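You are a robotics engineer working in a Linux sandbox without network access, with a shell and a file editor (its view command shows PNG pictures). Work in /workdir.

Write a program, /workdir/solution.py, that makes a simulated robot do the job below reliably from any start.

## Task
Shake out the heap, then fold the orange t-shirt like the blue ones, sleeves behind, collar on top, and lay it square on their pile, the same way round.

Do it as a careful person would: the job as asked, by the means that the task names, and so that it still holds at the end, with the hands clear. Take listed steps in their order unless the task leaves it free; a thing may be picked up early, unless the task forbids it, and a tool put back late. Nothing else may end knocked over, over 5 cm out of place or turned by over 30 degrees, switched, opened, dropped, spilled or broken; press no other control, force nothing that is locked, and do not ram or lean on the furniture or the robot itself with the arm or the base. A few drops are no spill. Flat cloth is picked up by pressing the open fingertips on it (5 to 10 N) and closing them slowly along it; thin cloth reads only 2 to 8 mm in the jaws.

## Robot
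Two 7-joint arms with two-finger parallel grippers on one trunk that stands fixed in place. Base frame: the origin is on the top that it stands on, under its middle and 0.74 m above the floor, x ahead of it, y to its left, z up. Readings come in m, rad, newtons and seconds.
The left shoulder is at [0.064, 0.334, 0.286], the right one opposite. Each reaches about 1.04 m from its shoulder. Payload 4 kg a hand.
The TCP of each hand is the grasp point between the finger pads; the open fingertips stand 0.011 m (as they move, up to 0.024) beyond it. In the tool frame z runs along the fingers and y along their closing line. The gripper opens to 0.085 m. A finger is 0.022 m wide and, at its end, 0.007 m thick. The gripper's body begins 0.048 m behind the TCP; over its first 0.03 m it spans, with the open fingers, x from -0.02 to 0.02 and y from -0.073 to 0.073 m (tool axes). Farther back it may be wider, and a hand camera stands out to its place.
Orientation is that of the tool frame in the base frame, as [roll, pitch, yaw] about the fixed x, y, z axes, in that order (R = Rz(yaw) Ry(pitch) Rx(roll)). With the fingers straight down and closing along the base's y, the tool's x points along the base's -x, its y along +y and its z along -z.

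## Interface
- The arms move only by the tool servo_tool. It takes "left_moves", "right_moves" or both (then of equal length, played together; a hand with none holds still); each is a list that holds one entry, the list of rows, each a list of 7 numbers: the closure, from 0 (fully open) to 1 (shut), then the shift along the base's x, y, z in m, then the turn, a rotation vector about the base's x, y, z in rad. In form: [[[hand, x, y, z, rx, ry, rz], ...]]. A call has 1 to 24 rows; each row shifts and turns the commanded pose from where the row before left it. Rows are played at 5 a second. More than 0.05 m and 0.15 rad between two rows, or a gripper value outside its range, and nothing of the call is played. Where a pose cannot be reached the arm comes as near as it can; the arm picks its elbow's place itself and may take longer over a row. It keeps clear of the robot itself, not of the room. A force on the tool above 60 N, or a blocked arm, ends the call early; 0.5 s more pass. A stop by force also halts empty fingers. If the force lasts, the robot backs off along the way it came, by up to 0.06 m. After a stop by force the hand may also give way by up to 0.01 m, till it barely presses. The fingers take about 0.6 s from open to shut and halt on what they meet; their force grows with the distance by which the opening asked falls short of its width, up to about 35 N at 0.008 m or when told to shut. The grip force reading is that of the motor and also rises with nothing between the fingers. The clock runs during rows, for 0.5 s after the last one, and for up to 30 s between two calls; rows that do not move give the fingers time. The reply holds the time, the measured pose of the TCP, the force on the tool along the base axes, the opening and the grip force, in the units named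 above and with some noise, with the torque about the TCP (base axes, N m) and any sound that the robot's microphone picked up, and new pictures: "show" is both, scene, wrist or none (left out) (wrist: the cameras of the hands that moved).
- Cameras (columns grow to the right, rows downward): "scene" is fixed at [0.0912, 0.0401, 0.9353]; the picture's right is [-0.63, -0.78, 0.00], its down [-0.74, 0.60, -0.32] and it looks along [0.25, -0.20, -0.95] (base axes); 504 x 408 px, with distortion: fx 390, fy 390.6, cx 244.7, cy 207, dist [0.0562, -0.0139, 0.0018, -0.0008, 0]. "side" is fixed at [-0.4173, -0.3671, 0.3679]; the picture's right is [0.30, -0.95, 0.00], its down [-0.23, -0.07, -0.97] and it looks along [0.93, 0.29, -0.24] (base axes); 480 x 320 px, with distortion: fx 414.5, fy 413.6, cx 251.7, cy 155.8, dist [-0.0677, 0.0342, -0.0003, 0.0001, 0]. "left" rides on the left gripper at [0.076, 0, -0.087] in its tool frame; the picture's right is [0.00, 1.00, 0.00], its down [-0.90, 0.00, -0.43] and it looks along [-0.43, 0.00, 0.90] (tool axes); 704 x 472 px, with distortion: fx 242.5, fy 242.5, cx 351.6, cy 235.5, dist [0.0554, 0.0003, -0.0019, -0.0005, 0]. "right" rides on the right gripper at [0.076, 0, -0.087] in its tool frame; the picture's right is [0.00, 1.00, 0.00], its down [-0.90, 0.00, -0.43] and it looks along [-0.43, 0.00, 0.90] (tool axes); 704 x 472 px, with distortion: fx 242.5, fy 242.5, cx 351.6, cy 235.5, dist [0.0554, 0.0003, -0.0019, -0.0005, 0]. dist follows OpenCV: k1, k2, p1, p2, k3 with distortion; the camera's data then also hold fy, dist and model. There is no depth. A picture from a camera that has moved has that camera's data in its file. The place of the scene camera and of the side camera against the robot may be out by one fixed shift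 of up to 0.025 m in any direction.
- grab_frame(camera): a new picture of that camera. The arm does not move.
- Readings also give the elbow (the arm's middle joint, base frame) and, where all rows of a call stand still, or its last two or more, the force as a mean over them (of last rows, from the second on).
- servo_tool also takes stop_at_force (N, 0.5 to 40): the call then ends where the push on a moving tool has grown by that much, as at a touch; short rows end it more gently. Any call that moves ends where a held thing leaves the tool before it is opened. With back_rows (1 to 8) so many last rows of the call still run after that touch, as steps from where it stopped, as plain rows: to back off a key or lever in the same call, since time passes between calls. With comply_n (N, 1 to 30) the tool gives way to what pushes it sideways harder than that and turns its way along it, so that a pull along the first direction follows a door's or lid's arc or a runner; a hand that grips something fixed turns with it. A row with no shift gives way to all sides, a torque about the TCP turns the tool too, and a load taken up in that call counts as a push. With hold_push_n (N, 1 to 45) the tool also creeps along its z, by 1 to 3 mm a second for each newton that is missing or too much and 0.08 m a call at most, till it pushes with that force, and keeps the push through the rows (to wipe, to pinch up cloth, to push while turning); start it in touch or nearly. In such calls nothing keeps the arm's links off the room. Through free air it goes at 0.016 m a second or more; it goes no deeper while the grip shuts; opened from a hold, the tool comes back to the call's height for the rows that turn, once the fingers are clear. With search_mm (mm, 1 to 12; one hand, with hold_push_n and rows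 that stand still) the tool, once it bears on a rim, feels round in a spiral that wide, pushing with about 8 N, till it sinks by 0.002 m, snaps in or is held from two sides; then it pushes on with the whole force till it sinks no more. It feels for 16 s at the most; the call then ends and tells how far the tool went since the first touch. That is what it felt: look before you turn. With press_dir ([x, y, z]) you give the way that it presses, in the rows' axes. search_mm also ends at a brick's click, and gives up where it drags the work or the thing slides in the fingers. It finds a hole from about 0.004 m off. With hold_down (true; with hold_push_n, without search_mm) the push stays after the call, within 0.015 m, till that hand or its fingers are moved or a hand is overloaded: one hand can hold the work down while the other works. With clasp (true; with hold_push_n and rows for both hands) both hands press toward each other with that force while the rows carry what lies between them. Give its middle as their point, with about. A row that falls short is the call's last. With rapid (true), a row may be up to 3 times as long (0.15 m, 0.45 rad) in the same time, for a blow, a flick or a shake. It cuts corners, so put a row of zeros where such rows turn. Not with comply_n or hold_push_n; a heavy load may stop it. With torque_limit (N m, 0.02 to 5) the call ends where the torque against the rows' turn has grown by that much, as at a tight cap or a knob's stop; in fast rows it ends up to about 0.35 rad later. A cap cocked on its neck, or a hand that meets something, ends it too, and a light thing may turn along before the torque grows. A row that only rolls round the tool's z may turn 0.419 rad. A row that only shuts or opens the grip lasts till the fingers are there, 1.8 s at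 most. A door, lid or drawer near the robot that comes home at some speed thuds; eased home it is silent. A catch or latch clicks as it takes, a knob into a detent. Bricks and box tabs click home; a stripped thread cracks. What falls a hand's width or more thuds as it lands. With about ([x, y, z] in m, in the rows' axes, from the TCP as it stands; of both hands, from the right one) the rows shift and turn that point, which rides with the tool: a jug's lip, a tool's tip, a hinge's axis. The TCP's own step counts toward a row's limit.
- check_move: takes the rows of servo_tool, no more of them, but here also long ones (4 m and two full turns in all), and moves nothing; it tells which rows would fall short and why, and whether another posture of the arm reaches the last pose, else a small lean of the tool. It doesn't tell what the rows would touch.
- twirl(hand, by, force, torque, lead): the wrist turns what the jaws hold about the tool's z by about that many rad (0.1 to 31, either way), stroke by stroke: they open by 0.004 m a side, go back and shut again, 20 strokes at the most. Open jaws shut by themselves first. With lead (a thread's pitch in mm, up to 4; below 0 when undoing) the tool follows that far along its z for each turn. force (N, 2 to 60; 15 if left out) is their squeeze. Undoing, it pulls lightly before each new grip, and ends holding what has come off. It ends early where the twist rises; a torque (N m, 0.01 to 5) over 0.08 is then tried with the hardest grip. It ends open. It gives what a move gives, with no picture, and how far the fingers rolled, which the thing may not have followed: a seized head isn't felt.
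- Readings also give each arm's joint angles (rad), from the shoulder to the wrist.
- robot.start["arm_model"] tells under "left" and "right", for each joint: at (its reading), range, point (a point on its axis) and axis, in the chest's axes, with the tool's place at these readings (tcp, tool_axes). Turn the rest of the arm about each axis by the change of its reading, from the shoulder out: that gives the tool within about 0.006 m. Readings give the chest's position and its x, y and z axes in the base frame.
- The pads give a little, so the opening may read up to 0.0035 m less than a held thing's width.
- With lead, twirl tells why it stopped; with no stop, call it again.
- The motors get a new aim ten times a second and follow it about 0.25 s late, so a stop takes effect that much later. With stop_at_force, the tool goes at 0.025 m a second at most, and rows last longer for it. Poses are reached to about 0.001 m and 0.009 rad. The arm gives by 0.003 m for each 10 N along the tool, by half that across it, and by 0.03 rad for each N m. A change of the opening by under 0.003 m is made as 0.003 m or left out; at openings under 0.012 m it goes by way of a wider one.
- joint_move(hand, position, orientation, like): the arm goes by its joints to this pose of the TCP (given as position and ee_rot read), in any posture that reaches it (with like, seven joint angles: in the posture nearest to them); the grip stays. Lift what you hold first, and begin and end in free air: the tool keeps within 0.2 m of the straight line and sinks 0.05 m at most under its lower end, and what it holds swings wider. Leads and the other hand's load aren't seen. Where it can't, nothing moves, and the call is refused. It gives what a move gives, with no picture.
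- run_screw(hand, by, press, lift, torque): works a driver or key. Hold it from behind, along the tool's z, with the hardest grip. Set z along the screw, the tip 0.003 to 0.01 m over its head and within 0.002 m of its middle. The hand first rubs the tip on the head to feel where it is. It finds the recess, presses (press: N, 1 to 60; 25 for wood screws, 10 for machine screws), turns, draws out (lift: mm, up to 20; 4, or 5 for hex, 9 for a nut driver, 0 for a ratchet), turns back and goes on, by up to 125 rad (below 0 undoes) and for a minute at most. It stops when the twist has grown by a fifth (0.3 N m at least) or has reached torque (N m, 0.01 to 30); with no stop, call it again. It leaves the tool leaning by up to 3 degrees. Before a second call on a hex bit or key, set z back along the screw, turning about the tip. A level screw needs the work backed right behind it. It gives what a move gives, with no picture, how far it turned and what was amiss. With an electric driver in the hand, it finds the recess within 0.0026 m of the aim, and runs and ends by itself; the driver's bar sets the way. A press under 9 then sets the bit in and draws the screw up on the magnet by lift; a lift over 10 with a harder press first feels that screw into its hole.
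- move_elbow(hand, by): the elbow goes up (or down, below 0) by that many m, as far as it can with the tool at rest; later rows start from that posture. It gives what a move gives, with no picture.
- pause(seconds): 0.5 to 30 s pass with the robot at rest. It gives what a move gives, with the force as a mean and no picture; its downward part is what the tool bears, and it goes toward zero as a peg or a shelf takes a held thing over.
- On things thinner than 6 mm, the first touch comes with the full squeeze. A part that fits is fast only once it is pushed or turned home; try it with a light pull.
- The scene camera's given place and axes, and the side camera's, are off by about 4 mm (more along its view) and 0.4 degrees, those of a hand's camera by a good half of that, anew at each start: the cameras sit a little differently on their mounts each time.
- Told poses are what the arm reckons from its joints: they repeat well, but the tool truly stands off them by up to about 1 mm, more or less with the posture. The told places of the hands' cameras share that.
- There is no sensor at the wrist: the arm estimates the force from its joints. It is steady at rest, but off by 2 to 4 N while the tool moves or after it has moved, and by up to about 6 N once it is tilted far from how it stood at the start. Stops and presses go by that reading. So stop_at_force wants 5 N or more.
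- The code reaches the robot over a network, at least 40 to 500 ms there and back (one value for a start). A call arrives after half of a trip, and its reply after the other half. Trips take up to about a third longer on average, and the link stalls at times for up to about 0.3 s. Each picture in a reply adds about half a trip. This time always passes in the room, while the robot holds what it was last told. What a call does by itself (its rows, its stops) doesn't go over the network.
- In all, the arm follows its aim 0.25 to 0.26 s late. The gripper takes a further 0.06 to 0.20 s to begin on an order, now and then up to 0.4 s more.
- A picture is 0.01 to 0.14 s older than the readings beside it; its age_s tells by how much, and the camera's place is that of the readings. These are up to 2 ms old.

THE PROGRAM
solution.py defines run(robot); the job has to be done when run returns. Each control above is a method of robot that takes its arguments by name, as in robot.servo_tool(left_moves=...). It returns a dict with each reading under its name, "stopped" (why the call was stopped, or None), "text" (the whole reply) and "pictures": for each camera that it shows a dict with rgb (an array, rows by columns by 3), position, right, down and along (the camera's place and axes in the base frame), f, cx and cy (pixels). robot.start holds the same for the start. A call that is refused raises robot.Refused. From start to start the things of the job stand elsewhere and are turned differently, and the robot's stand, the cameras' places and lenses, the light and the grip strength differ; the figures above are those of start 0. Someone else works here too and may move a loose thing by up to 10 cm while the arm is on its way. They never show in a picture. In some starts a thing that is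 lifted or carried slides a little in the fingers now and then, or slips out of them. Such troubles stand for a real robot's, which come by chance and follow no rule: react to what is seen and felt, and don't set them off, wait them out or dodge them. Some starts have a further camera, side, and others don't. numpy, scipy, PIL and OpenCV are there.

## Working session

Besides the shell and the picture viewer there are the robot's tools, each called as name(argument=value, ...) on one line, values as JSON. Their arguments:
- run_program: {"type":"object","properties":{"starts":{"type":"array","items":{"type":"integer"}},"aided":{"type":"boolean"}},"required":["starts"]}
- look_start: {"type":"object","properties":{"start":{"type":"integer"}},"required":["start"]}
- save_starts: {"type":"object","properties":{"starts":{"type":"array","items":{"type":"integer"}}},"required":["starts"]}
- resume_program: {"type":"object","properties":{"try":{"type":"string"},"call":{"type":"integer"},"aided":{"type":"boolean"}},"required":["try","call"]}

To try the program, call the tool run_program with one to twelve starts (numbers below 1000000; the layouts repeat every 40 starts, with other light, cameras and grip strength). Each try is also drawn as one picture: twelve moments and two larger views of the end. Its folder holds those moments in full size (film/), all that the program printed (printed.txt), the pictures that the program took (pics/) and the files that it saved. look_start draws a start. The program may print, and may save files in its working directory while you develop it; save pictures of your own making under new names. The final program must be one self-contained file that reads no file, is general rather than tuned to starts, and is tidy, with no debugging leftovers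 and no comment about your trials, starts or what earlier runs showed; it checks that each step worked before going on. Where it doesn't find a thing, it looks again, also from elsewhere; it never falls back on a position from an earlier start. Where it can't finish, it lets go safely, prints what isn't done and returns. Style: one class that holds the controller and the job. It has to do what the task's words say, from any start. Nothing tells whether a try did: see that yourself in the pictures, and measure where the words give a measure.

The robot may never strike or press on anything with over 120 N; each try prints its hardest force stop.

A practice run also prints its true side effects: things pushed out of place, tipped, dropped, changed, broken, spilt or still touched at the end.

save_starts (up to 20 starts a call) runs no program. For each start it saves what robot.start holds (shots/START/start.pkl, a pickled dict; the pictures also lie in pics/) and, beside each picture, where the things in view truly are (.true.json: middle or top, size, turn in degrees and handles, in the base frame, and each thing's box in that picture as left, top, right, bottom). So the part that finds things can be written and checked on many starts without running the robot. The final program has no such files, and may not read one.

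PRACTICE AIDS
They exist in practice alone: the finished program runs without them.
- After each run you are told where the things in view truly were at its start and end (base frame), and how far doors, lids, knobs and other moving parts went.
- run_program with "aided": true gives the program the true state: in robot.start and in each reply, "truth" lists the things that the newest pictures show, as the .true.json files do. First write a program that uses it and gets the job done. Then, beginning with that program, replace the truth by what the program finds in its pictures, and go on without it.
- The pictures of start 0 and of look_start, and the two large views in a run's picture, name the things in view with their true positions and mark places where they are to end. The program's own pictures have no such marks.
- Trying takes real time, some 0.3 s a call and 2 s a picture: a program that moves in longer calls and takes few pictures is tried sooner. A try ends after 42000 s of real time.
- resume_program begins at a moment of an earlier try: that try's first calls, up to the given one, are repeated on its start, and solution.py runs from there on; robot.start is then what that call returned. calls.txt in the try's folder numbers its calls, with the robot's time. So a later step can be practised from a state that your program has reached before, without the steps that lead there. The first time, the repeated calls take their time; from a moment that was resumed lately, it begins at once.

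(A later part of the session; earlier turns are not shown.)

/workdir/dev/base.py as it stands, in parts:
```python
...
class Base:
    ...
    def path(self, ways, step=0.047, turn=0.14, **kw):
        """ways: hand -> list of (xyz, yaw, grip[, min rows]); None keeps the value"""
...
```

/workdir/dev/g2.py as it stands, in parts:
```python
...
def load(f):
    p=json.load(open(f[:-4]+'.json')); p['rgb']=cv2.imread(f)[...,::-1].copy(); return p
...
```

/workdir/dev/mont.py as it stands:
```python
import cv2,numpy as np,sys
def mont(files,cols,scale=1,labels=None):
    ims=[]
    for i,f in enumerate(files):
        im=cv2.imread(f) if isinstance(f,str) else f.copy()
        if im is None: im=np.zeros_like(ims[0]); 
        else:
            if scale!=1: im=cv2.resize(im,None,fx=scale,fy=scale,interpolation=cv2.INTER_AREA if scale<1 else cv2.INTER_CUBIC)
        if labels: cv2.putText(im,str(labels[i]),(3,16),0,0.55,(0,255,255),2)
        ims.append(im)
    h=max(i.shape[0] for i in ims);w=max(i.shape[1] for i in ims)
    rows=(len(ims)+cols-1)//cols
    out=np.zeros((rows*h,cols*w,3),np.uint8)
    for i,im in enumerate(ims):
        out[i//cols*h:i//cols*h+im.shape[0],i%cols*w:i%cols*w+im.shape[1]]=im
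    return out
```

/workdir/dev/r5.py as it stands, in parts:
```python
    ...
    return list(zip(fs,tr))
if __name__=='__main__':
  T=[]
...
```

run_program(starts=[1001,1004,1009,1014,1019,1036,1015,1020,1007,1027,1032,1010], aided=true)

```text
start 1001: the program ran to its end; ended at 521 s after 228 calls; force stops 0; side effects: none; picture: runs/011_start1001/film.png
truly, at the start (base frame, m): orange t-shirt middle [0.208, -0.172, 0.027], its own corners (two of the hem, then the upper outer ends) [[0.209, -0.182, 0.001], [0.228, -0.127, 0.001], [0.241, -0.089, 0.002], [0.177, -0.258, 0.001]], the middle of its top edge [0.295, -0.109, 0.003], 24% lying open; folded blue t-shirt middle [0.559, 0.057, 0.031], turned 53.0 degrees; folded blue t-shirt middle [0.56, 0.061, 0.01], turned 51.0 degrees
truly, at the end (base frame, m): orange t-shirt middle [0.301, -0.185, 0.018], its own corners (two of the hem, then the upper outer ends) [[0.353, -0.203, 0.028], [0.199, -0.178, 0.022], [0.266, -0.011, 0.008], [0.295, -0.175, 0.058]], the middle of its top edge [0.258, -0.073, 0.014], 30% lying open

start 1004: the program ran to its end; ended at 546 s after 238 calls; force stops 0; side effects: none; picture: runs/011_start1004/film.png
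truly, at the start (base frame, m): orange t-shirt middle [0.181, -0.181, 0.028], its own corners (two of the hem, then the upper outer ends) [[0.199, -0.118, 0.002], [0.112, -0.147, 0.002], [0.085, -0.177, 0.001], [0.263, -0.137, 0.001]], the middle of its top edge [0.159, -0.281, 0.002], 20% lying open; folded blue t-shirt middle [0.482, 0.015, 0.031], turned 40.0 degrees; folded blue t-shirt middle [0.493, 0.023, 0.01], turned 37.0 degrees
truly, at the end (base frame, m): orange t-shirt middle [0.334, 0.077, 0.011], its own corners (two of the hem, then the upper outer ends) [[0.218, -0.186, 0.01], [0.205, 0.095, 0.025], [0.54, 0.22, 0.01], [0.195, 0.087, 0.001]], the middle of its top edge [0.4, 0.223, 0.002], 42% lying open

start 1009: the program ran to its end; ended at 550 s after 248 calls; force stops 0; side effects: none; picture: runs/011_start1009/film.png
truly, at the start (base frame, m): orange t-shirt middle [0.229, -0.082, 0.027], its own corners (two of the hem, then the upper outer ends) [[0.237, -0.075, 0.001], [0.179, -0.084, 0.001], [0.139, -0.088, 0.002], [0.32, -0.071, 0.001]], the middle of its top edge [0.134, -0.031, 0.003], 24% lying open; folded blue t-shirt middle [0.498, 0.109, 0.031], turned 53.0 degrees; folded blue t-shirt middle [0.499, 0.113, 0.01], turned 50.0 degrees
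truly, at the end (base frame, m): orange t-shirt middle [0.201, 0.0, 0.01], its own corners (two of the hem, then the upper outer ends) [[0.236, -0.109, 0.002], [0.029, -0.206, 0.006], [0.316, -0.139, 0.001], [0.257, 0.173, 0.016]], the middle of its top edge [0.312, 0.117, 0.002], 48% lying open

start 1014: the program ran to its end; ended at 645 s after 297 calls; force stops 0; side effects: none; picture: runs/011_start1014/film.png
truly, at the start (base frame, m): orange t-shirt middle [0.184, -0.199, 0.028], its own corners (two of the hem, then the upper outer ends) [[0.234, -0.241, 0.002], [0.243, -0.149, 0.002], [0.227, -0.113, 0.001], [0.191, -0.292, 0.001]], the middle of its top edge [0.102, -0.139, 0.002], 21% lying open; folded blue t-shirt middle [0.513, 0.063, 0.031], turned 42.0 degrees; folded blue t-shirt middle [0.523, 0.07, 0.01], turned 39.0 degrees
truly, at the end (base frame, m): orange t-shirt middle [0.298, -0.047, 0.008], its own corners (two of the hem, then the upper outer ends) [[0.1, 0.15, 0.002], [0.421, 0.166, 0.011], [0.483, -0.089, 0.006], [0.174, -0.171, 0.007]], the middle of its top edge [0.33, -0.24, 0.002], 87% lying open

start 1019: the program ran to its end; ended at 519 s after 203 calls; force stops 0; side effects: none; picture: runs/011_start1019/film.png
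truly, at the start (base frame, m): orange t-shirt middle [0.133, -0.149, 0.028], its own corners (two of the hem, then the upper outer ends) [[0.075, -0.117, 0.002], [0.084, -0.209, 0.002], [0.107, -0.242, 0.001], [0.108, -0.059, 0.001]], the middle of its top edge [0.225, -0.193, 0.002], 20% lying open; folded blue t-shirt middle [0.446, 0.06, 0.031], turned 26.0 degrees; folded blue t-shirt middle [0.453, 0.06, 0.01], turned 23.0 degrees
truly, at the end (base frame, m): orange t-shirt middle [0.445, 0.062, 0.056], its own corners (two of the hem, then the upper outer ends) [[0.39, 0.157, 0.047], [0.427, 0.157, 0.059], [0.51, 0.118, 0.048], [0.393, 0.063, 0.057]], the middle of its top edge [0.408, 0.155, 0.058], 25% lying open; folded blue t-shirt middle [0.443, 0.062, 0.031], turned 21.0 degrees

start 1036: the program ran to its end; ended at 457 s after 183 calls; force stops 0; side effects: none; picture: runs/011_start1036/film.png
truly, at the start (base frame, m): orange t-shirt middle [0.179, -0.18, 0.028], its own corners (two of the hem, then the upper outer ends) [[0.186, -0.115, 0.002], [0.105, -0.159, 0.002], [0.084, -0.193, 0.001], [0.252, -0.123, 0.001]], the middle of its top edge [0.176, -0.282, 0.002], 20% lying open; folded blue t-shirt middle [0.449, -0.011, 0.031], turned 42.0 degrees; folded blue t-shirt middle [0.458, -0.005, 0.01], turned 40.0 degrees
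truly, at the end (base frame, m): orange t-shirt middle [0.263, -0.143, 0.008], its own corners (two of the hem, then the upper outer ends) [[0.001, -0.102, 0.003], [0.201, 0.062, 0.013], [0.423, -0.148, 0.018], [0.221, -0.329, 0.001]], the middle of its top edge [0.409, -0.27, 0.003], 74% lying open

start 1015: the program ran to its end; ended at 446 s after 215 calls; force stops 0; side effects: none; picture: runs/011_start1015/film.png
truly, at the start (base frame, m): orange t-shirt middle [0.146, -0.095, 0.028], its own corners (two of the hem, then the upper outer ends) [[0.182, -0.149, 0.002], [0.217, -0.064, 0.002], [0.212, -0.024, 0.001], [0.126, -0.186, 0.001]], the middle of its top edge [0.085, -0.013, 0.002], 20% lying open; folded blue t-shirt middle [0.445, 0.095, 0.031], turned 46.0 degrees; folded blue t-shirt middle [0.452, 0.1, 0.01], turned 43.0 degrees
truly, at the end (base frame, m): orange t-shirt middle [0.431, 0.081, 0.06], its own corners (two of the hem, then the upper outer ends) [[0.365, 0.134, 0.049], [0.398, 0.154, 0.05], [0.455, 0.129, 0.056], [0.407, 0.111, 0.055]], the middle of its top edge [0.366, 0.169, 0.06], 22% lying open; folded blue t-shirt middle [0.445, 0.095, 0.031], turned 46.0 degrees

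start 1020: the program ran to its end; ended at 483 s after 215 calls; force stops 0; side effects: none; picture: runs/011_start1020/film.png
truly, at the start (base frame, m): orange t-shirt middle [0.146, -0.165, 0.028], its own corners (two of the hem, then the upper outer ends) [[0.181, -0.221, 0.002], [0.218, -0.137, 0.002], [0.214, -0.097, 0.001], [0.124, -0.256, 0.001]], the middle of its top edge [0.086, -0.083, 0.002], 20% lying open; folded blue t-shirt middle [0.441, 0.029, 0.031], turned 54.0 degrees; folded blue t-shirt middle [0.441, 0.033, 0.01], turned 51.0 degrees
truly, at the end (base frame, m): orange t-shirt middle [0.254, 0.083, 0.018], its own corners (two of the hem, then the upper outer ends) [[0.422, -0.097, 0.004], [0.106, -0.093, 0.002], [0.021, 0.18, 0.001], [0.461, 0.162, 0.006]], the middle of its top edge [0.254, 0.074, 0.012], 66% lying open; folded blue t-shirt middle [0.441, 0.029, 0.031], turned 54.0 degrees
truly, parts that move: spares box right side turns from 90 (shut) to 0 (open) degrees: 0 at the start, 0 to 0 on the way, 0 at the end; spares box right back ear turns from 90 (shut) to 0 (open) degrees: 0 at the start, 0 to 0 on the way, 0 at the end; spares box right front ear turns from 90 (shut) to 0 (open) degrees: -0 at the start, -0 to -0 on the way, -0 at the end; spares box right lid wing turns from 90 (shut) to 0 (open) degrees: 0 at the start, 0 to 0 on the way, 0 at the end

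start 1007: the program ran to its end; ended at 517 s after 213 calls; force stops 0; side effects: none; picture: runs/011_start1007/film.png
truly, at the start (base frame, m): orange t-shirt middle [0.196, -0.16, 0.027], its own corners (two of the hem, then the upper outer ends) [[0.188, -0.167, 0.001], [0.245, -0.154, 0.001], [0.284, -0.147, 0.002], [0.106, -0.178, 0.001]], the middle of its top edge [0.294, -0.203, 0.003], 24% lying open; folded blue t-shirt middle [0.509, 0.046, 0.031], turned 32.0 degrees; folded blue t-shirt middle [0.519, 0.051, 0.01], turned 29.0 degrees
truly, at the end (base frame, m): orange t-shirt middle [0.219, 0.031, 0.007], its own corners (two of the hem, then the upper outer ends) [[0.323, -0.225, 0.002], [0.031, -0.148, 0.011], [0.067, 0.163, 0.001], [0.404, 0.105, 0.013]], the middle of its top edge [0.258, 0.219, 0.002], 87% lying open

start 1027: the program ran to its end; ended at 631 s after 288 calls; force stops 0; side effects: none; picture: runs/011_start1027/film.png
truly, at the start (base frame, m): orange t-shirt middle [0.201, -0.155, 0.028], its own corners (two of the hem, then the upper outer ends) [[0.136, -0.16, 0.002], [0.193, -0.232, 0.002], [0.23, -0.247, 0.001], [0.132, -0.093, 0.001]], the middle of its top edge [0.302, -0.141, 0.002], 20% lying open; folded blue t-shirt middle [0.553, 0.068, 0.031], turned 55.0 degrees; folded blue t-shirt middle [0.553, 0.071, 0.01], turned 52.0 degrees
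truly, at the end (base frame, m): orange t-shirt middle [0.547, 0.07, 0.058], its own corners (two of the hem, then the upper outer ends) [[0.404, 0.05, 0.04], [0.476, 0.136, 0.055], [0.569, 0.145, 0.056], [0.544, 0.08, 0.058]], the middle of its top edge [0.476, 0.126, 0.057], 26% lying open; folded blue t-shirt middle [0.553, 0.068, 0.031], turned 55.0 degrees; folded blue t-shirt middle [0.553, 0.071, 0.01], turned 52.0 degrees

start 1032: the program ran to its end; ended at 508 s after 245 calls; force stops 0; side effects: none; picture: runs/011_start1032/film.png
truly, at the start (base frame, m): orange t-shirt middle [0.371, -0.108, 0.028], its own corners (two of the hem, then the upper outer ends) [[0.434, -0.09, 0.002], [0.363, -0.032, 0.002], [0.323, -0.025, 0.001], [0.452, -0.155, 0.001]], the middle of its top edge [0.275, -0.143, 0.002], 20% lying open; folded blue t-shirt middle [0.427, 0.242, 0.031], turned 84.0 degrees; folded blue t-shirt middle [0.429, 0.256, 0.01], turned 81.0 degrees
truly, at the end (base frame, m): orange t-shirt middle [0.322, -0.252, 0.007], its own corners (two of the hem, then the upper outer ends) [[0.56, -0.339, 0.002], [0.464, -0.046, 0.01], [0.168, -0.053, 0.001], [0.301, -0.5, 0.008]], the middle of its top edge [0.292, -0.266, 0.002], 74% lying open; folded blue t-shirt middle [0.427, 0.242, 0.031], turned 84.0 degrees; folded blue t-shirt middle [0.429, 0.256, 0.01], turned 81.0 degrees

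start 1010: the program ran to its end; ended at 620 s after 284 calls; force stops 0; side effects: none; picture: runs/011_start1010/film.png
truly, at the start (base frame, m): orange t-shirt middle [0.367, -0.068, 0.028], its own corners (two of the hem, then the upper outer ends) [[0.416, -0.112, 0.002], [0.428, -0.021, 0.002], [0.413, 0.016, 0.001], [0.37, -0.161, 0.001]], the middle of its top edge [0.287, -0.005, 0.002], 21% lying open; folded blue t-shirt middle [0.445, 0.266, 0.031], turned 87.0 degrees; folded blue t-shirt middle [0.446, 0.278, 0.01], turned 84.0 degrees
truly, at the end (base frame, m): orange t-shirt middle [0.451, 0.271, 0.056], its own corners (two of the hem, then the upper outer ends) [[0.336, 0.222, 0.059], [0.352, 0.327, 0.053], [0.425, 0.302, 0.052], [0.429, 0.19, 0.057]], the middle of its top edge [0.351, 0.285, 0.051], 28% lying open; folded blue t-shirt middle [0.445, 0.266, 0.031], turned 87.0 degrees
```

```bash
cd /workdir; for d in runs/011_start*; do echo "== $d"; grep -E "LAY|SETBACK|STACK|shape|flat \[|can fold|strip|Traceback|stopped|ALARM|REFUSED|\] end" $d/log.txt | cut -c1-170 | awk '{ if ($1=="LAY") printf "\n  %s(%s)", $2,$3; else if ($1=="shape") printf " m%s/%s/c%s/s%s", $2,substr($3,1,1),substr($5,1,1),substr($7,1,1); else printf "\n     %s", $0 }'; echo; done
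```

```text
== runs/011_start1001

  rope(1.3)
  rope(0.4)
  rope(1.9)
  diam(3.0) m0.96/N/cT/sT
  flat(8.2)
        flat [ 0.176 -0.262] 66.7 0.96 -0.199 0.215
        can fold True
        strip [ 0.178 -0.269] 66.0 1.0 [-0.097 -0.017] [0.098 0.429] [np.float64(0.191), np.float64(0.193), np.float64(0.188), np.float64(0.183), np.float64(0.184)]
     STACK BAD [[-0.085, -0.082, 0.082, 0.086], [-0.114, -0.109, 0.089, 0.094]]
  back(3.1)
     [436s 7138 #192] SETBACK the shirt no longer lies flat l [0.361, 0.499, 0.33] F[0.9, 0.0, -2.5] w0.0847 r [0.399, -0.177, 0.463] F[0.7, 0.3, -0.5] w0.0853
  rope(0.4)
  rope(0.4)
     [520s 8382 #228] end l [0.36, 0.501, 0.33] F[1.2, 0.0, -0.6] w0.0847 r [0.28, -0.112, 0.462] F[0.7, -1.0, -0.6] w0.0853
== runs/011_start1004

  rope(1.4)
  flap(0.7)
  rope(0.6)
  rope(0.7)
  diam(5.3) m0.9/N/cF/sF
  rope(0.8)
  diam(3.8) m0.91/N/cT/sT
  sleeves(1.3) m0.96/N/cT/sT
  flat(17.9)
        flat [0.101 0.008] -37.6 1.0 -0.165 0.191 m0.91/T/cT/sF
  flat(17.4)
         stopped: stopped in row 15 (right hand): the held thing left the tool; the commanded pose is now th [[0.1, 0.1, -1.0], [0.3, 0.5, -1.0]]
     [437s 7169 #189] SETBACK stopped in row 15 (right hand): the held thing left the tool; the commanded pose l [0.438, -0.128, 0.152] F[0.1, 0.1, -1.0] w0.0032 r [0.156, -0.
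  rope(1.4)
  diam(5.3)
     [546s 8436 #238] end l [0.274, 0.099, 0.462] F[-0.9, -0.2, -0.6] w0.0848 r [0.36, -0.499, 0.33] F[0.8, -0.3, 0.9] w0.0852
== runs/011_start1007

  rope(0.7)
  rope(0.6)
  rope(1.6)
  rope(0.6)
  rope(0.7)
  flap(0.5)
  rope(0.7)
  flap(0.5)
  rope(0.9)
  diam(2.9) m0.93/N/cF/sT
  sleeves(1.5) m0.92/N/cT/sT
  flat(19.7)
     [517s 8142 #213] end l [0.36, 0.5, 0.33] F[-0.5, -0.4, 1.4] w0.0853 r [0.23, 0.013, 0.463] F[-0.8, 0.9, -0.3] w0.0853
== runs/011_start1009

  rope(0.8)
  rope(1.0)
  rope(1.6)
  diam(3.9) m0.84/N/cT/sT
  rope(1.1)
  diam(3.2) m0.8/N/cF/sT
  rope(1.4)
  rope(1.5)
  rope(1.6)
  rope(2.0)
  rope(1.8)
  diam(2.3) m0.89/N/cF/sF
  diam(4.9)
     [549s 8400 #248] end l [0.289, -0.041, 0.462] F[-0.4, 2.2, -1.3] w0.0853 r [0.36, -0.501, 0.329] F[0.7, -0.5, 0.7] w0.0853
== runs/011_start1010

  rope(0.5)
  flap(0.5)
  rope(0.4)
  diam(0.3) m0.89/N/cF/sT
  sleeves(0.4) m0.97/T/cT/sT
  flat(6.7)
        flat [ 0.432 -0.171] 76.0 0.0 -0.175 0.157 m0.74/T/cF/sT
  rope(0.5)
  rope(0.3)
  diam(0.2) m0.95/T/cF/sT
  sleeves(0.5) m0.95/N/cT/sT
  flat(1.9)
        flat [ 0.091 -0.037] -12.3 1.0 -0.18 0.195
        can fold True
        strip [ 0.081 -0.039] -13.3 1.0 [-0.104 -0.015] [0.105 0.431] [np.float64(0.201), np.float64(0.207), np.float64(0.2), np.float64(0.192), np.float64(0.193)]
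     STACK OK [[-0.095, -0.091, 0.106, 0.109], [-0.104, -0.1, 0.105, 0.114]]
     [619s 8550 #284] end l [0.447, 0.262, 0.462] F[0.4, -0.4, -1.2] w0.0852 r [0.361, -0.5, 0.33] F[0.1, -1.0, -0.3] w0.0852
== runs/011_start1014

  rope(0.5)
  flap(0.5)
  rope(0.6)
  rope(0.7)
  diam(1.9) m0.94/N/cF/sT
  sleeves(2.6) m0.96/N/cT/sT
  flat(12.5)
        flat [0.232 0.2  ] -85.0 1.0 -0.18 0.182
        can fold True
        strip [0.223 0.204] -83.0 0.43 [-0.111 -0.011] [0.112 0.424] [np.float64(0.22), np.float64(0.216), np.float64(0.216), np.float64(0.21), np.float64(0.19)]
     [424s 5531 #191] SETBACK the sides are not folded in evenly l [0.36, 0.501, 0.33] F[1.2, -2.0, 0.2] w0.0851 r [0.247, -0.01, 0.463] F[-0.3, 1.4, 1.4] w0.0847
  rope(0.8)
  rope(0.6)
  diam(2.3) m0.95/N/cF/sT
  sleeves(1.7) m0.96/N/cT/sT
  flat(14.8)
         stopped: stopped in row 8 (left hand): the arm was blocked; the commanded pose is now the measured  [[10.1, -5.2, 9.0], [-1.8, -0.4, 2.9]]
     [645s 8352 #297] end l [0.36, 0.5, 0.33] F[0.0, -0.1, 0.3] w0.0851 r [0.376, -0.027, 0.463] F[-0.5, -2.3, 0.3] w0.0847
== runs/011_start1015

  rope(2.1)
  flap(1.9)
  rope(2.4)
  rope(2.8)
  diam(9.8) m0.88/N/cF/sT
  sleeves(7.7) m0.96/N/cT/sT
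  flat(20.8)
        flat [ 0.067 -0.268] 49.4 1.0 -0.194 0.196
        can fold True
        strip [ 0.079 -0.282] 52.6 0.93 [-0.09 -0.01] [0.09  0.429] [np.float64(0.154), np.float64(0.173), np.float64(0.178), np.float64(0.177), np.float64(0.178)]
     STACK BAD [[-0.104, -0.097, 0.052, 0.063], [-0.098, -0.094, 0.124, 0.134]]
     [446s 7886 #215] end l [0.444, 0.093, 0.462] F[1.2, -0.3, 0.8] w0.0851 r [0.359, -0.501, 0.33] F[0.9, 1.9, -2.0] w0.0851
== runs/011_start1019

  rope(1.5)
  rope(1.4)
  rope(1.0)
  rope(1.4)
  diam(4.8) m0.92/T/cF/sT
  sleeves(3.5) m0.96/N/cT/sT
  flat(19.6)
        flat [ 0.08  -0.009] -34.2 1.0 -0.181 0.192
        can fold True
        strip [ 0.073 -0.005] -34.3 1.0 [-0.097 -0.029] [0.095 0.431] [np.float64(0.182), np.float64(0.189), np.float64(0.187), np.float64(0.185), np.float64(0.189)]
     STACK OK [[-0.094, -0.09, 0.084, 0.092], [-0.1, -0.096, 0.11, 0.119]]
     [517s 7423 #203] end l [0.438, 0.06, 0.463] F[-0.7, 0.8, 0.1] w0.0851 r [0.361, -0.5, 0.329] F[-1.2, -0.3, -0.3] w0.0851
== runs/011_start1020

  rope(2.0)
  flap(1.9)
  rope(2.0)
  rope(4.2)
  diam(6.7) m0.86/T/cT/sT
  sleeves(2.3) m0.94/N/cF/sF
  rope(2.3)
  rope(2.2)
  diam(6.8) m0.92/T/cF/sF
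  diam(7.0) m0.88/T/cF/sT
  sleeves(5.5)
     [483s 8223 #215] end l [0.342, 0.093, 0.463] F[0.0, 0.7, -2.1] w0.0852 r [0.36, -0.5, 0.33] F[-0.1, -1.0, -1.7] w0.0852
== runs/011_start1027

  rope(0.4)
  flap(0.4)
  rope(0.5)
  diam(6.6) m0.81/N/cF/sF
  rope(0.4)
  rope(0.5)
  rope(2.5)
  diam(1.3) m0.67/N/cT/sT
  rope(0.5)
  diam(1.3) m0.95/T/cF/sT
  sleeves(1.3) m0.97/N/cT/sT
  flat(7.8)
        flat [0.238 0.157] -71.7 1.0 -0.196 0.198
        can fold True
        strip [0.238 0.163] -71.6 1.0 [-0.095 -0.011] [0.096 0.436] [np.float64(0.186), np.float64(0.19), np.float64(0.188), np.float64(0.185), np.float64(0.186)]
     STACK BAD [[-0.115, -0.107, 0.084, 0.093], [-0.087, -0.081, 0.111, 0.118]]
     [630s 8713 #288] end l [0.36, 0.5, 0.33] F[-1.3, 0.6, -1.3] w0.0851 r [0.464, 0.051, 0.448] F[0.1, -0.8, 0.8] w0.0847
== runs/011_start1032

  rope(0.3)
  rope(0.3)
  rope(0.8)
  rope(0.4)
  rope(1.0)
  diam(0.3) m0.91/T/cF/sF
  diam(0.2) m0.92/T/cF/sF
  diam(0.4) m0.94/T/cF/sF
  rope(0.3)
  rope(0.4)
  rope(7.2)
  rope(0.5)
  diam(0.2)
     [508s 8063 #245] end l [0.361, 0.499, 0.329] F[-1.3, 1.3, 0.0] w0.0851 r [0.35, -0.222, 0.463] F[2.0, 1.0, 0.5] w0.0847
== runs/011_start1036

  rope(2.4)
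  rope(1.7)
  rope(1.9)
  rope(3.2)
  rope(2.1)
  diam(5.0) m0.86/T/cT/sF
  rope(3.1)
  diam(5.5) m0.92/N/cF/sT
  sleeves(3.6) m0.96/N/cT/sT
  flat(17.8)
     [457s 8264 #183] end l [0.36, 0.5, 0.329] F[0.3, -0.4, 0.4] w0.0852 r [0.268, -0.15, 0.463] F[0.4, -0.5, -1.2] w0.0852
```

```bash
cd /workdir; cat dev/sh2.py; ls runs/011_start1001/*.png | xargs -n1 basename | tr '\n' ' '; for s in 1001 1010 1015 1019 1027; do echo "== $s"; awk '/strip \[/{p=1} p' runs/011_start$s/log.txt | grep -v "joint_move\|truth" | cut -c1-250 | head -24; done
```

```text
"""sh2.py run regex out starts scale cols: all pictures of tries, cropped round the shirt"""
import sys,glob,re; sys.path.insert(0,'/workdir/dev')
from mont import *
run,pat,out=sys.argv[1:4]; S=sys.argv[4].split(',') if sys.argv[4]!='all' else sorted([d.split('start')[1] for d in glob.glob(f'/workdir/runs/{run}_start*')],key=int)
sc=float(sys.argv[5]); cols=int(sys.argv[6]); wrap=len(sys.argv)>7; N=290; tiles=[]
for s in S:
    r=[]
    for f in sorted(glob.glob(f'/workdir/runs/{run}_start{s}/m*.png'),key=lambda f:int(re.search(r'/m(\d+)',f)[1])):
        if not re.search(pat,f.split('/')[-1]): continue
        im=cv2.imread(f); a=im.astype(int); m=((a[...,2]>1.7*a[...,0])&(a[...,2]>110)).astype('u1'); m=cv2.morphologyEx(m,cv2.MORPH_OPEN,np.ones((5,5)))
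        if im.shape[:2]==(500,700): m=m*(np.load(f'/workdir/runs/{run}_start{s}/edge.npy')[::-1,::-1]>0).astype('u1')
        n,l,st,c=cv2.connectedComponentsWithStats(m); k=1+np.argmax(st[1:,4]) if n>1 else 0; x,y=st[k,:2]+st[k,2:4]//2
        im=cv2.copyMakeBorder(im,N,N,N,N,0)[y+N//2:y+N//2+N,x+N//2:x+N//2+N].copy()
        cv2.putText(im,s+' '+f.split('/')[-1][1:-4],(3,20),0,.7,(0,255,255),2); r.append(im)
    tiles+=r if wrap else r+[np.zeros((N,N,3),'u1')]*(-len(r)%cols)
cv2.imwrite(f'/workdir/v/{out}.png',mont(tiles,cols,sc))
film.png m01_heap.png m02_rope.png m03_rope.png m04_rope.png m05_diam.png m06_flat.png m07_side.png m08_side.png m09_shang.png m10_whangl.png m11_whangr.png m12_smid.png m13_wmidl.png m14_wmidr.png m15_sdown.png m16_end.png m17_send.png m18_back.png m19_again.png m20_rope.png m21_rope.png == 1001
   strip [ 0.178 -0.269] 66.0 1.0 [-0.097 -0.017] [0.098 0.429] [np.float64(0.191), np.float64(0.193), np.float64(0.188), np.float64(0.183), np.float64(0.184)]
   pile [0.569 0.054] 143.6 [0.188 0.222] True
   plan 1.5 (0.1s) [[0.273, 0.109], [0.396, 0.054]] {'l': [0.27, 0.11, 0.03, -3.46, -0.11, 0.04], 'r': [0.4, 0.05, 0.03, -0.42, 0.0, -0.0]} 
[347s 4887 #152] pinched l [0.271, 0.11, 0.029] F[2.6, 4.0, 5.8] w0.0055 r [0.393, 0.046, 0.029] F[0.2, 2.2, 6.5] w0.0041
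   path {'left': [[0.071, 0.075], [0.071, -0.133], [0.071, -0.066], [0.071, 0.003], [0.071, 0.048], [0.071, 0.078]], 'right': [[-0.071, 0.075], [-0.071, -0.133], [-0.071, -0.066], [-0.071, 0.003], [-0.071, 0.048], [-0.071, 0.078]]}
[356s 5257 #158] hang l [0.55, 0.155, 0.5] F[-4.7, -6.5, -0.4] w0.0032 r [0.469, 0.044, 0.5] F[3.9, 4.1, -0.5] w0.0035
   on pile [[-0.023, 0.109, 0.102], [0.018, 0.069, 0.089], [0.032, 0.09, 0.378], [-0.085, 0.101, 0.372], [0.041, 0.061, 0.483]] 0.495
[361s 5391 #162] mid l [0.719, 0.032, 0.29] F[-3.3, -3.1, -2.5] w0.0032 r [0.637, -0.079, 0.291] F[4.0, 3.8, -1.2] w0.0035
   on pile [[-0.055, 0.078, 0.064], [0.032, 0.064, 0.057], [0.041, -0.116, 0.172], [-0.084, -0.095, 0.164], [0.041, -0.151, 0.275]] 0.285
[366s 5605 #164] down l [0.548, 0.157, 0.082] F[-0.4, -3.7, 0.2] w0.0032 r [0.468, 0.046, 0.083] F[4.1, 2.9, 0.6] w0.0035
   on pile [[-0.044, 0.083, 0.049], [0.025, 0.068, 0.052], [0.012, 0.011, 0.052], [-0.062, 0.035, 0.053], [0.039, 0.062, 0.07]] 0.093
    move_elbow left [-0.3  0.4 -0.5  2.  -0.1  0.5  2.6] -> [-0.1  0.4 -0.3  2.  -0.3  0.6  2.8] 1.9
[378s 5845 #170] looked end l [0.36, 0.501, 0.33] F[2.1, -1.1, -1.4] w0.0847 r [0.473, 0.039, 0.448] F[1.1, 0.4, -0.2] w0.0853
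   on pile [[-0.043, 0.082, 0.046], [0.025, 0.066, 0.051], [0.012, 0.01, 0.052], [-0.061, 0.033, 0.056], [0.034, 0.073, 0.078]] 0.094
STACK BAD [[-0.085, -0.082, 0.082, 0.086], [-0.114, -0.109, 0.089, 0.094]]
   plan 3.1 (4.6s) [[0.577, 0.132], [0.497, 0.023]] {'l': [0.58, 0.13, 0.07, 0.94, 0.0, 0.0], 'r': [0.5, 0.02, 0.07, -2.01, -0.05, -0.11]} ([0.42, -0.19], -30, 1)
  LAY back 3.1 ([0.42, -0.19], -30, 1)
[401s 6232 #179] pinched l [0.577, 0.133, 0.07] F[-0.7, 0.6, 3.7] w0.0075 r [0.495, 0.022, 0.073] F[-3.5, -0.9, 8.2] w0.0043
    move_elbow left [ 0.3 -0.3 -0.6  1.4 -0.3  1.8 -1.9] -> [ 0.5 -0.3 -0.6  1.5 -0.2  1.8 -2. ] 1.5
[436s 7138 #192] looked back l [0.361, 0.499, 0.33] F[0.9, 0.0, -2.5] w0.0847 r [0.399, -0.177, 0.463] F[0.7, 0.3, -0.5] w0.0853
[436s 7138 #192] SETBACK the shirt no longer lies flat l [0.361, 0.499, 0.33] F[0.9, 0.0, -2.5] w0.0847 r [0.399, -0.177, 0.463] F[0.7, 0.3, -0.5] w0.0853
[443s 7153 #196] looked again l [0.36, 0.5, 0.33] F[1.2, -0.7, 0.1] w0.0847 r [0.393, -0.178, 0.463] F[0.0, -0.2, -0.4] w0.0853
   offers [('rope', 200), ('rope', 200), ('rope', 202), ('rope', 203), ('rope', 204)] diameter 0.209
   plan 0.4 (4.5s) [[0.467, -0.13]] {'r': [0.47, -0.13, 0.03, 0.66, 0.0, 0.0]} ([0.36, -0.32], -67, 1)
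== 1010
   strip [ 0.081 -0.039] -13.3 1.0 [-0.104 -0.015] [0.105 0.431] [np.float64(0.201), np.float64(0.207), np.float64(0.2), np.float64(0.192), np.float64(0.193)]
   pile [0.45  0.265] 176.4 [0.186 0.223] True
   plan 1.2 (0.1s) [[0.468, -0.056], [0.434, -0.197]] {'l': [0.47, -0.06, 0.03, 1.34, 0.0, 0.0], 'r': [0.43, -0.2, 0.03, -1.8, -0.03, -0.12]} 
[587s 8151 #264] pinched l [0.469, -0.057, 0.029] F[2.9, -1.2, 2.9] w0.0036 r [0.435, -0.2, 0.029] F[2.9, -1.2, 3.8] w0.0045
   path {'left': [[0.076, 0.076], [0.076, -0.133], [0.076, -0.066], [0.076, -0.002], [0.076, 0.043], [0.076, 0.073]], 'right': [[-0.076, 0.076], [-0.076, -0.133], [-0.076, -0.066], [-0.076, -0.002], [-0.076, 0.043], [-0.076, 0.073]]}
[596s 8342 #270] hang l [0.379, 0.345, 0.498] F[0.5, -1.4, -2.5] w0.0036 r [0.369, 0.194, 0.498] F[1.8, -0.5, -1.3] w0.0039
   on pile [[-0.03, 0.126, 0.095], [0.034, 0.097, 0.085], [0.074, 0.126, 0.395], [-0.083, 0.103, 0.376], [0.017, 0.068, 0.465]] 0.492
[600s 8421 #274] mid l [0.588, 0.334, 0.288] F[-0.3, -2.2, -2.3] w0.0036 r [0.578, 0.182, 0.289] F[-1.2, -3.3, -0.3] w0.0039
   on pile [[-0.05, 0.103, 0.067], [0.052, 0.097, 0.063], [0.083, -0.083, 0.188], [-0.079, -0.087, 0.171], [0.019, -0.144, 0.257]] 0.281
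[604s 8489 #276] down l [0.381, 0.346, 0.082] F[2.4, -2.9, -0.1] w0.0036 r [0.371, 0.194, 0.083] F[-0.1, -1.0, -1.0] w0.0039
   on pile [[-0.052, 0.102, 0.067], [0.055, 0.1, 0.059], [0.035, 0.03, 0.048], [-0.078, 0.016, 0.055], [0.015, 0.057, 0.062]] 0.078
    move_elbow right [ 1.   0.8 -0.4  1.2  0.4  1.2 -2.8] -> [ 1.1  0.7 -0.2  1.2  0.3  1.2 -2.7] 1.4
[619s 8548 #283] looked end l [0.447, 0.262, 0.462] F[0.4, -0.4, -1.2] w0.0852 r [0.361, -0.5, 0.33] F[0.1, -1.0, -0.3] w0.0852
   on pile [[-0.051, 0.111, 0.059], [0.055, 0.102, 0.053], [0.035, 0.028, 0.052], [-0.077, 0.017, 0.057], [0.013, 0.1, 0.051]] 0.078
STACK OK [[-0.095, -0.091, 0.106, 0.109], [-0.104, -0.1, 0.105, 0.114]]
[619s 8550 #284] end l [0.447, 0.262, 0.462] F[0.4, -0.4, -1.2] w0.0852 r [0.361, -0.5, 0.33] F[0.1, -1.0, -0.3] w0.0852
== 1015
   strip [ 0.079 -0.282] 52.6 0.93 [-0.09 -0.01] [0.09  0.429] [np.float64(0.154), np.float64(0.173), np.float64(0.178), np.float64(0.177), np.float64(0.178)]
   pile [0.448 0.093] 135.0 [0.185 0.222] True
   plan 8.2 (0.3s) [[0.26, 0.063], [0.365, -0.017]] {'l': [0.26, 0.06, 0.03, -3.6, -0.11, 0.05], 'r': [0.35, -0.04, 0.03, -0.45, 0.0, -0.0]} 
[416s 7371 #195] pinched l [0.258, 0.064, 0.029] F[1.9, 1.0, 9.0] w0.0048 r [0.35, -0.039, 0.029] F[1.2, 0.3, 3.6] w0.0064
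   path {'left': [[0.07, 0.076], [0.07, -0.133], [0.07, -0.066], [0.07, 0.003], [0.07, 0.048], [0.07, 0.078]], 'right': [[-0.07, 0.076], [-0.07, -0.133], [-0.07, -0.066], [-0.07, 0.003], [-0.07, 0.048], [-0.07, 0.078]]}
[425s 7597 #201] hang l [0.44, 0.194, 0.501] F[-9.9, -7.8, 3.1] w0.0048 r [0.35, 0.098, 0.501] F[10.1, 6.3, -1.7] w0.007
   on pile [[-0.011, 0.132, 0.115], [-0.006, 0.105, 0.095], [0.057, 0.116, 0.399], [-0.037, 0.127, 0.413], [-0.004, 0.072, 0.475]] 0.499
[428s 7676 #205] mid l [0.59, 0.046, 0.291] F[-5.2, -5.0, 0.9] w0.0048 r [0.496, -0.05, 0.293] F[5.0, 5.2, -0.9] w0.0061
   on pile [[-0.03, 0.088, 0.061], [0.016, 0.078, 0.068], [0.062, -0.088, 0.192], [-0.038, -0.083, 0.207], [-0.002, -0.146, 0.265]] 0.291
[432s 7779 #207] down l [0.438, 0.196, 0.081] F[-4.2, -6.0, 2.8] w0.0048 r [0.348, 0.1, 0.085] F[5.6, 4.4, 0.6] w0.0064
   on pile [[-0.031, 0.089, 0.051], [0.008, 0.081, 0.046], [0.033, 0.023, 0.052], [-0.015, 0.043, 0.053], [-0.004, 0.061, 0.064]] 0.093
    move_elbow left [-0.7  0.3 -0.8  2.1 -0.2  0.7  2.8] -> [-0.5  0.3 -0.6  2.1 -0.3  0.7  2.9] 1.4
[446s 7884 #214] looked end l [0.444, 0.093, 0.462] F[1.2, -0.3, 0.8] w0.0851 r [0.359, -0.501, 0.33] F[0.9, 1.9, -2.0] w0.0851
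   on pile [[-0.03, 0.088, 0.049], [0.008, 0.078, 0.05], [0.03, 0.021, 0.056], [-0.016, 0.042, 0.055], [-0.004, 0.112, 0.06]] 0.095
STACK BAD [[-0.104, -0.097, 0.052, 0.063], [-0.098, -0.094, 0.124, 0.134]]
[446s 7886 #215] end l [0.444, 0.093, 0.462] F[1.2, -0.3, 0.8] w0.0851 r [0.359, -0.501, 0.33] F[0.9, 1.9, -2.0] w0.0851
== 1019
   strip [ 0.073 -0.005] -34.3 1.0 [-0.097 -0.029] [0.095 0.431] [np.float64(0.182), np.float64(0.189), np.float64(0.187), np.float64(0.185), np.float64(0.189)]
   pile [0.442 0.06 ] 111.5 [0.187 0.221] True
   plan 3.9 (0.2s) [[0.425, -0.16], [0.346, -0.276]] {'l': [0.43, -0.16, 0.03, 0.97, 0.14, 0.2], 'r': [0.34, -0.27, 0.03, 1.07, -0.06, -0.11]} 
[482s 6504 #184] pinched l [0.429, -0.157, 0.03] F[-0.3, -0.4, 3.6] w0.005 r [0.338, -0.272, 0.029] F[0.2, -2.4, 7.3] w0.0063
    move_elbow right [ 0.7  0.5 -0.9  0.7  0.6  1.9 -0.7] -> [ 0.9  0.5 -0.3  0.7  0.2  1.8 -0.5] 2.3
   path {'left': [[0.076, 0.079], [0.076, -0.132], [0.076, -0.065], [0.076, -0.005], [0.076, 0.04], [0.076, 0.07]], 'right': [[-0.076, 0.079], [-0.076, -0.132], [-0.076, -0.065], [-0.076, -0.005], [-0.076, 0.04], [-0.076, 0.07]]}
[494s 7042 #191] hang l [0.484, 0.163, 0.496] F[-2.2, -0.4, 0.5] w0.004 r [0.344, 0.107, 0.495] F[0.1, -0.1, -1.9] w0.0056
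   on pile [[-0.01, 0.106, 0.076], [0.019, 0.101, 0.084], [0.106, 0.09, 0.395], [-0.081, 0.118, 0.366], [-0.004, 0.069, 0.478]] 0.486
[500s 7191 #195] mid l [0.563, -0.035, 0.285] F[-2.5, 0.6, -0.2] w0.004 r [0.422, -0.091, 0.285] F[-0.1, -0.2, -1.3] w0.0056
   on pile [[-0.013, 0.11, 0.05], [0.024, 0.096, 0.062], [0.105, -0.109, 0.186], [-0.081, -0.085, 0.159], [-0.004, -0.143, 0.268]] 0.276
[505s 7318 #197] down l [0.488, 0.155, 0.082] F[-2.5, 0.5, 1.1] w0.0043 r [0.348, 0.098, 0.082] F[-0.5, -0.8, 0.3] w0.0063
   on pile [[-0.017, 0.108, 0.049], [0.025, 0.094, 0.063], [0.083, 0.03, 0.045], [-0.046, 0.022, 0.056], [-0.003, 0.058, 0.067]] 0.077
[517s 7421 #202] looked end l [0.438, 0.06, 0.463] F[-0.7, 0.8, 0.1] w0.0851 r [0.361, -0.5, 0.329] F[-1.2, -0.3, -0.3] w0.0851
   on pile [[-0.013, 0.109, 0.047], [0.021, 0.096, 0.059], [0.084, 0.029, 0.048], [-0.045, 0.021, 0.057], [0.003, 0.101, 0.058]] 0.083
STACK OK [[-0.094, -0.09, 0.084, 0.092], [-0.1, -0.096, 0.11, 0.119]]
[517s 7423 #203] end l [0.438, 0.06, 0.463] F[-0.7, 0.8, 0.1] w0.0851 r [0.361, -0.5, 0.329] F[-1.2, -0.3, -0.3] w0.0851
== 1027
   strip [0.238 0.163] -71.6 1.0 [-0.095 -0.011] [0.096 0.436] [np.float64(0.186), np.float64(0.19), np.float64(0.188), np.float64(0.185), np.float64(0.186)]
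   pile [0.56  0.068] 145.3 [0.188 0.223] True
   plan 4.3 (0.1s) [[0.425, -0.186], [0.297, -0.228]] {'l': [0.43, -0.18, 0.03, 0.32, 0.11, 0.04], 'r': [0.3, -0.23, 0.03, 3.16, -0.0, -0.0]} 
[603s 8390 #270] pinched l [0.429, -0.184, 0.029] F[-0.1, 1.6, 3.5] w0.0063 r [0.297, -0.228, 0.028] F[0.5, 1.3, 10.8] w0.0037
   path {'left': [[0.071, 0.082], [0.071, -0.133], [0.071, -0.066], [0.071, 0.002], [0.071, 0.047], [0.071, 0.077]], 'right': [[-0.071, 0.082], [-0.071, -0.133], [-0.071, -0.066], [-0.071, 0.002], [-0.071, 0.047], [-0.071, 0.077]]}
[611s 8525 #276] hang l [0.534, 0.172, 0.506] F[-0.9, -0.9, -1.7] w0.0037 r [0.451, 0.056, 0.506] F[1.5, 0.6, -0.7] w0.0037
   on pile [[-0.06, 0.143, 0.081], [-0.011, 0.091, 0.087], [0.076, 0.124, 0.384], [-0.011, 0.126, 0.346], [0.001, 0.074, 0.497]] 0.506
[615s 8577 #280] mid l [0.709, 0.049, 0.297] F[-3.8, 1.9, 0.1] w0.0037 r [0.629, -0.067, 0.296] F[-0.3, 1.0, -0.3] w0.0037
   on pile [[-0.103, 0.118, 0.049], [0.009, 0.109, 0.054], [0.095, -0.091, 0.175], [0.014, -0.084, 0.151], [0.001, -0.144, 0.283]] 0.294
[620s 8648 #282] down l [0.537, 0.169, 0.082] F[-3.1, 1.2, 4.5] w0.0037 r [0.455, 0.053, 0.083] F[1.5, -0.1, 3.0] w0.0037
   on pile [[-0.103, 0.118, 0.048], [0.01, 0.105, 0.06], [0.066, 0.037, 0.051], [0.0, 0.021, 0.058], [-0.001, 0.069, 0.074]] 0.1
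[630s 8711 #287] looked end l [0.36, 0.5, 0.33] F[-1.3, 0.6, -1.3] w0.0851 r [0.464, 0.051, 0.448] F[0.1, -0.8, 0.8] w0.0847
   on pile [[-0.103, 0.118, 0.04], [0.008, 0.108, 0.055], [0.069, 0.037, 0.056], [0.001, 0.02, 0.058], [0.0, 0.102, 0.057]] 0.1
STACK BAD [[-0.115, -0.107, 0.084, 0.093], [-0.087, -0.081, 0.111, 0.118]]
[630s 8713 #288] end l [0.36, 0.5, 0.33] F[-1.3, 0.6, -1.3] w0.0851 r [0.464, 0.051, 0.448] F[0.1, -0.8, 0.8] w0.0847
```

```bash
cd /workdir; cat > dev/sh3.py <<'E'
"""sh3.py run starts out: one row per stack: flat, sides, hang, mid, end"""
import sys,glob,re; sys.path.insert(0,'/workdir/dev')
from mont import *
def crop(f,N,sc,run,s):
    im=cv2.imread(f); a=im.astype(int); m=((a[...,2]>1.7*a[...,0])&(a[...,2]>110)).astype('u1'); m=cv2.morphologyEx(m,cv2.MORPH_OPEN,np.ones((5,5)))
    if im.shape[:2]==(500,700): m=m*(np.load(f'/workdir/runs/{run}_start{s}/edge.npy')[::-1,::-1]>0).astype('u1')
    n,l,st,c=cv2.connectedComponentsWithStats(m); k=1+np.argmax(st[1:,4]) if n>1 else 0; x,y=st[k,:2]+st[k,2:4]//2
    im=cv2.copyMakeBorder(im,N,N,N,N,0)[y+N//2:y+N//2+N,x+N//2:x+N//2+N]; im=cv2.resize(im,(sc,sc),interpolation=cv2.INTER_CUBIC)
    cv2.putText(im,s+' '+f.split('/')[-1][1:-4],(3,16),0,.55,(0,255,255),2); return im
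if __name__=='__main__':
  run=sys.argv[1]; T=[]
  for s in sys.argv[2].split(','):
    F=sorted(glob.glob(f'/workdir/runs/{run}_start{s}/m*.png'),key=lambda f:int(re.search(r'/m(\d+)',f)[1]))
    for i,f in enumerate(F):
        if f.endswith('_shang.png'):
            nxt=lambda t:next((g for g in F[i:] if g.endswith('_'+t+'.png')),f)
            T+=[crop(g,N,330,run,s) for g,N in ((F[i-1],260),(f,300),(nxt('smid'),220),(nxt('end'),170),(nxt('send'),170))]
  cv2.imwrite(f'/workdir/v/{sys.argv[3]}.png',mont(T,5,1))
E
python3 dev/sh3.py 011 1001,1010,1015,1019,1027 a
```

```text
(no output)
```

View /workdir/v/a.png

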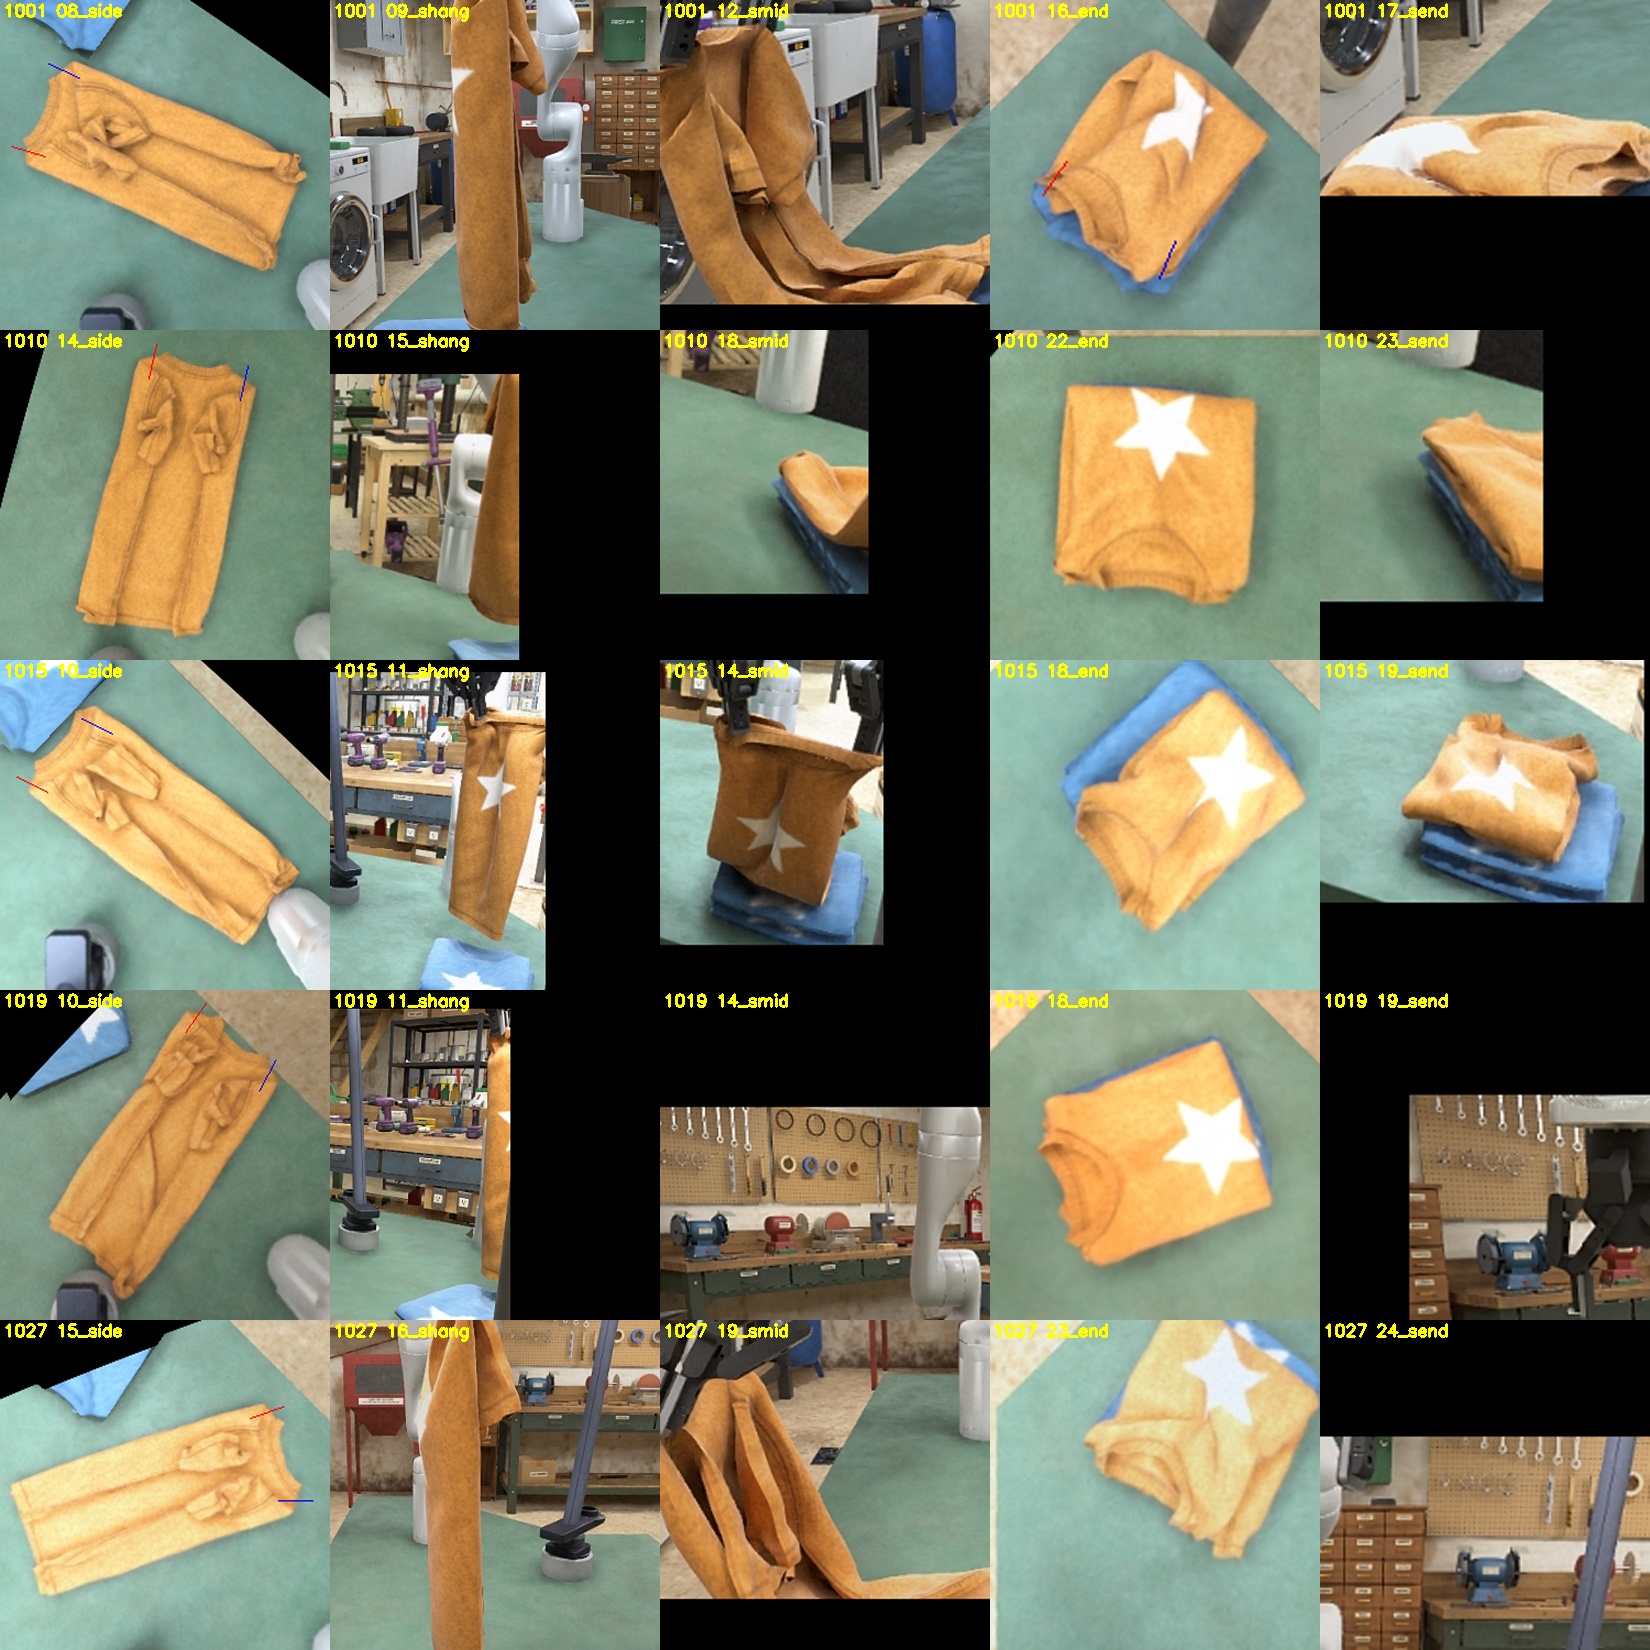

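```bash
cd /workdir; cat > dev/sh4.py <<'E'
import sys,glob,re; sys.path.insert(0,'/workdir/dev')
from mont import *
T=[]
for s in sys.argv[1].split(','):
    for t in sys.argv[2].split(','):
        f=sorted(glob.glob(f'/workdir/runs/{s.replace("/","_start")}/m*_{t}.png'))[0]; im=cv2.resize(cv2.imread(f),(528,354)); cv2.putText(im,s+' '+t,(3,20),0,.7,(0,255,255),2); T.append(im)
cv2.imwrite('/workdir/v/a.png',mont(T,len(sys.argv[2].split(',')),1))
E
python3 dev/sh4.py 011/1001,011/1015,011/1027,011/1010,011/1019 shang,whangl,whangr
```

```text
(no output)
```

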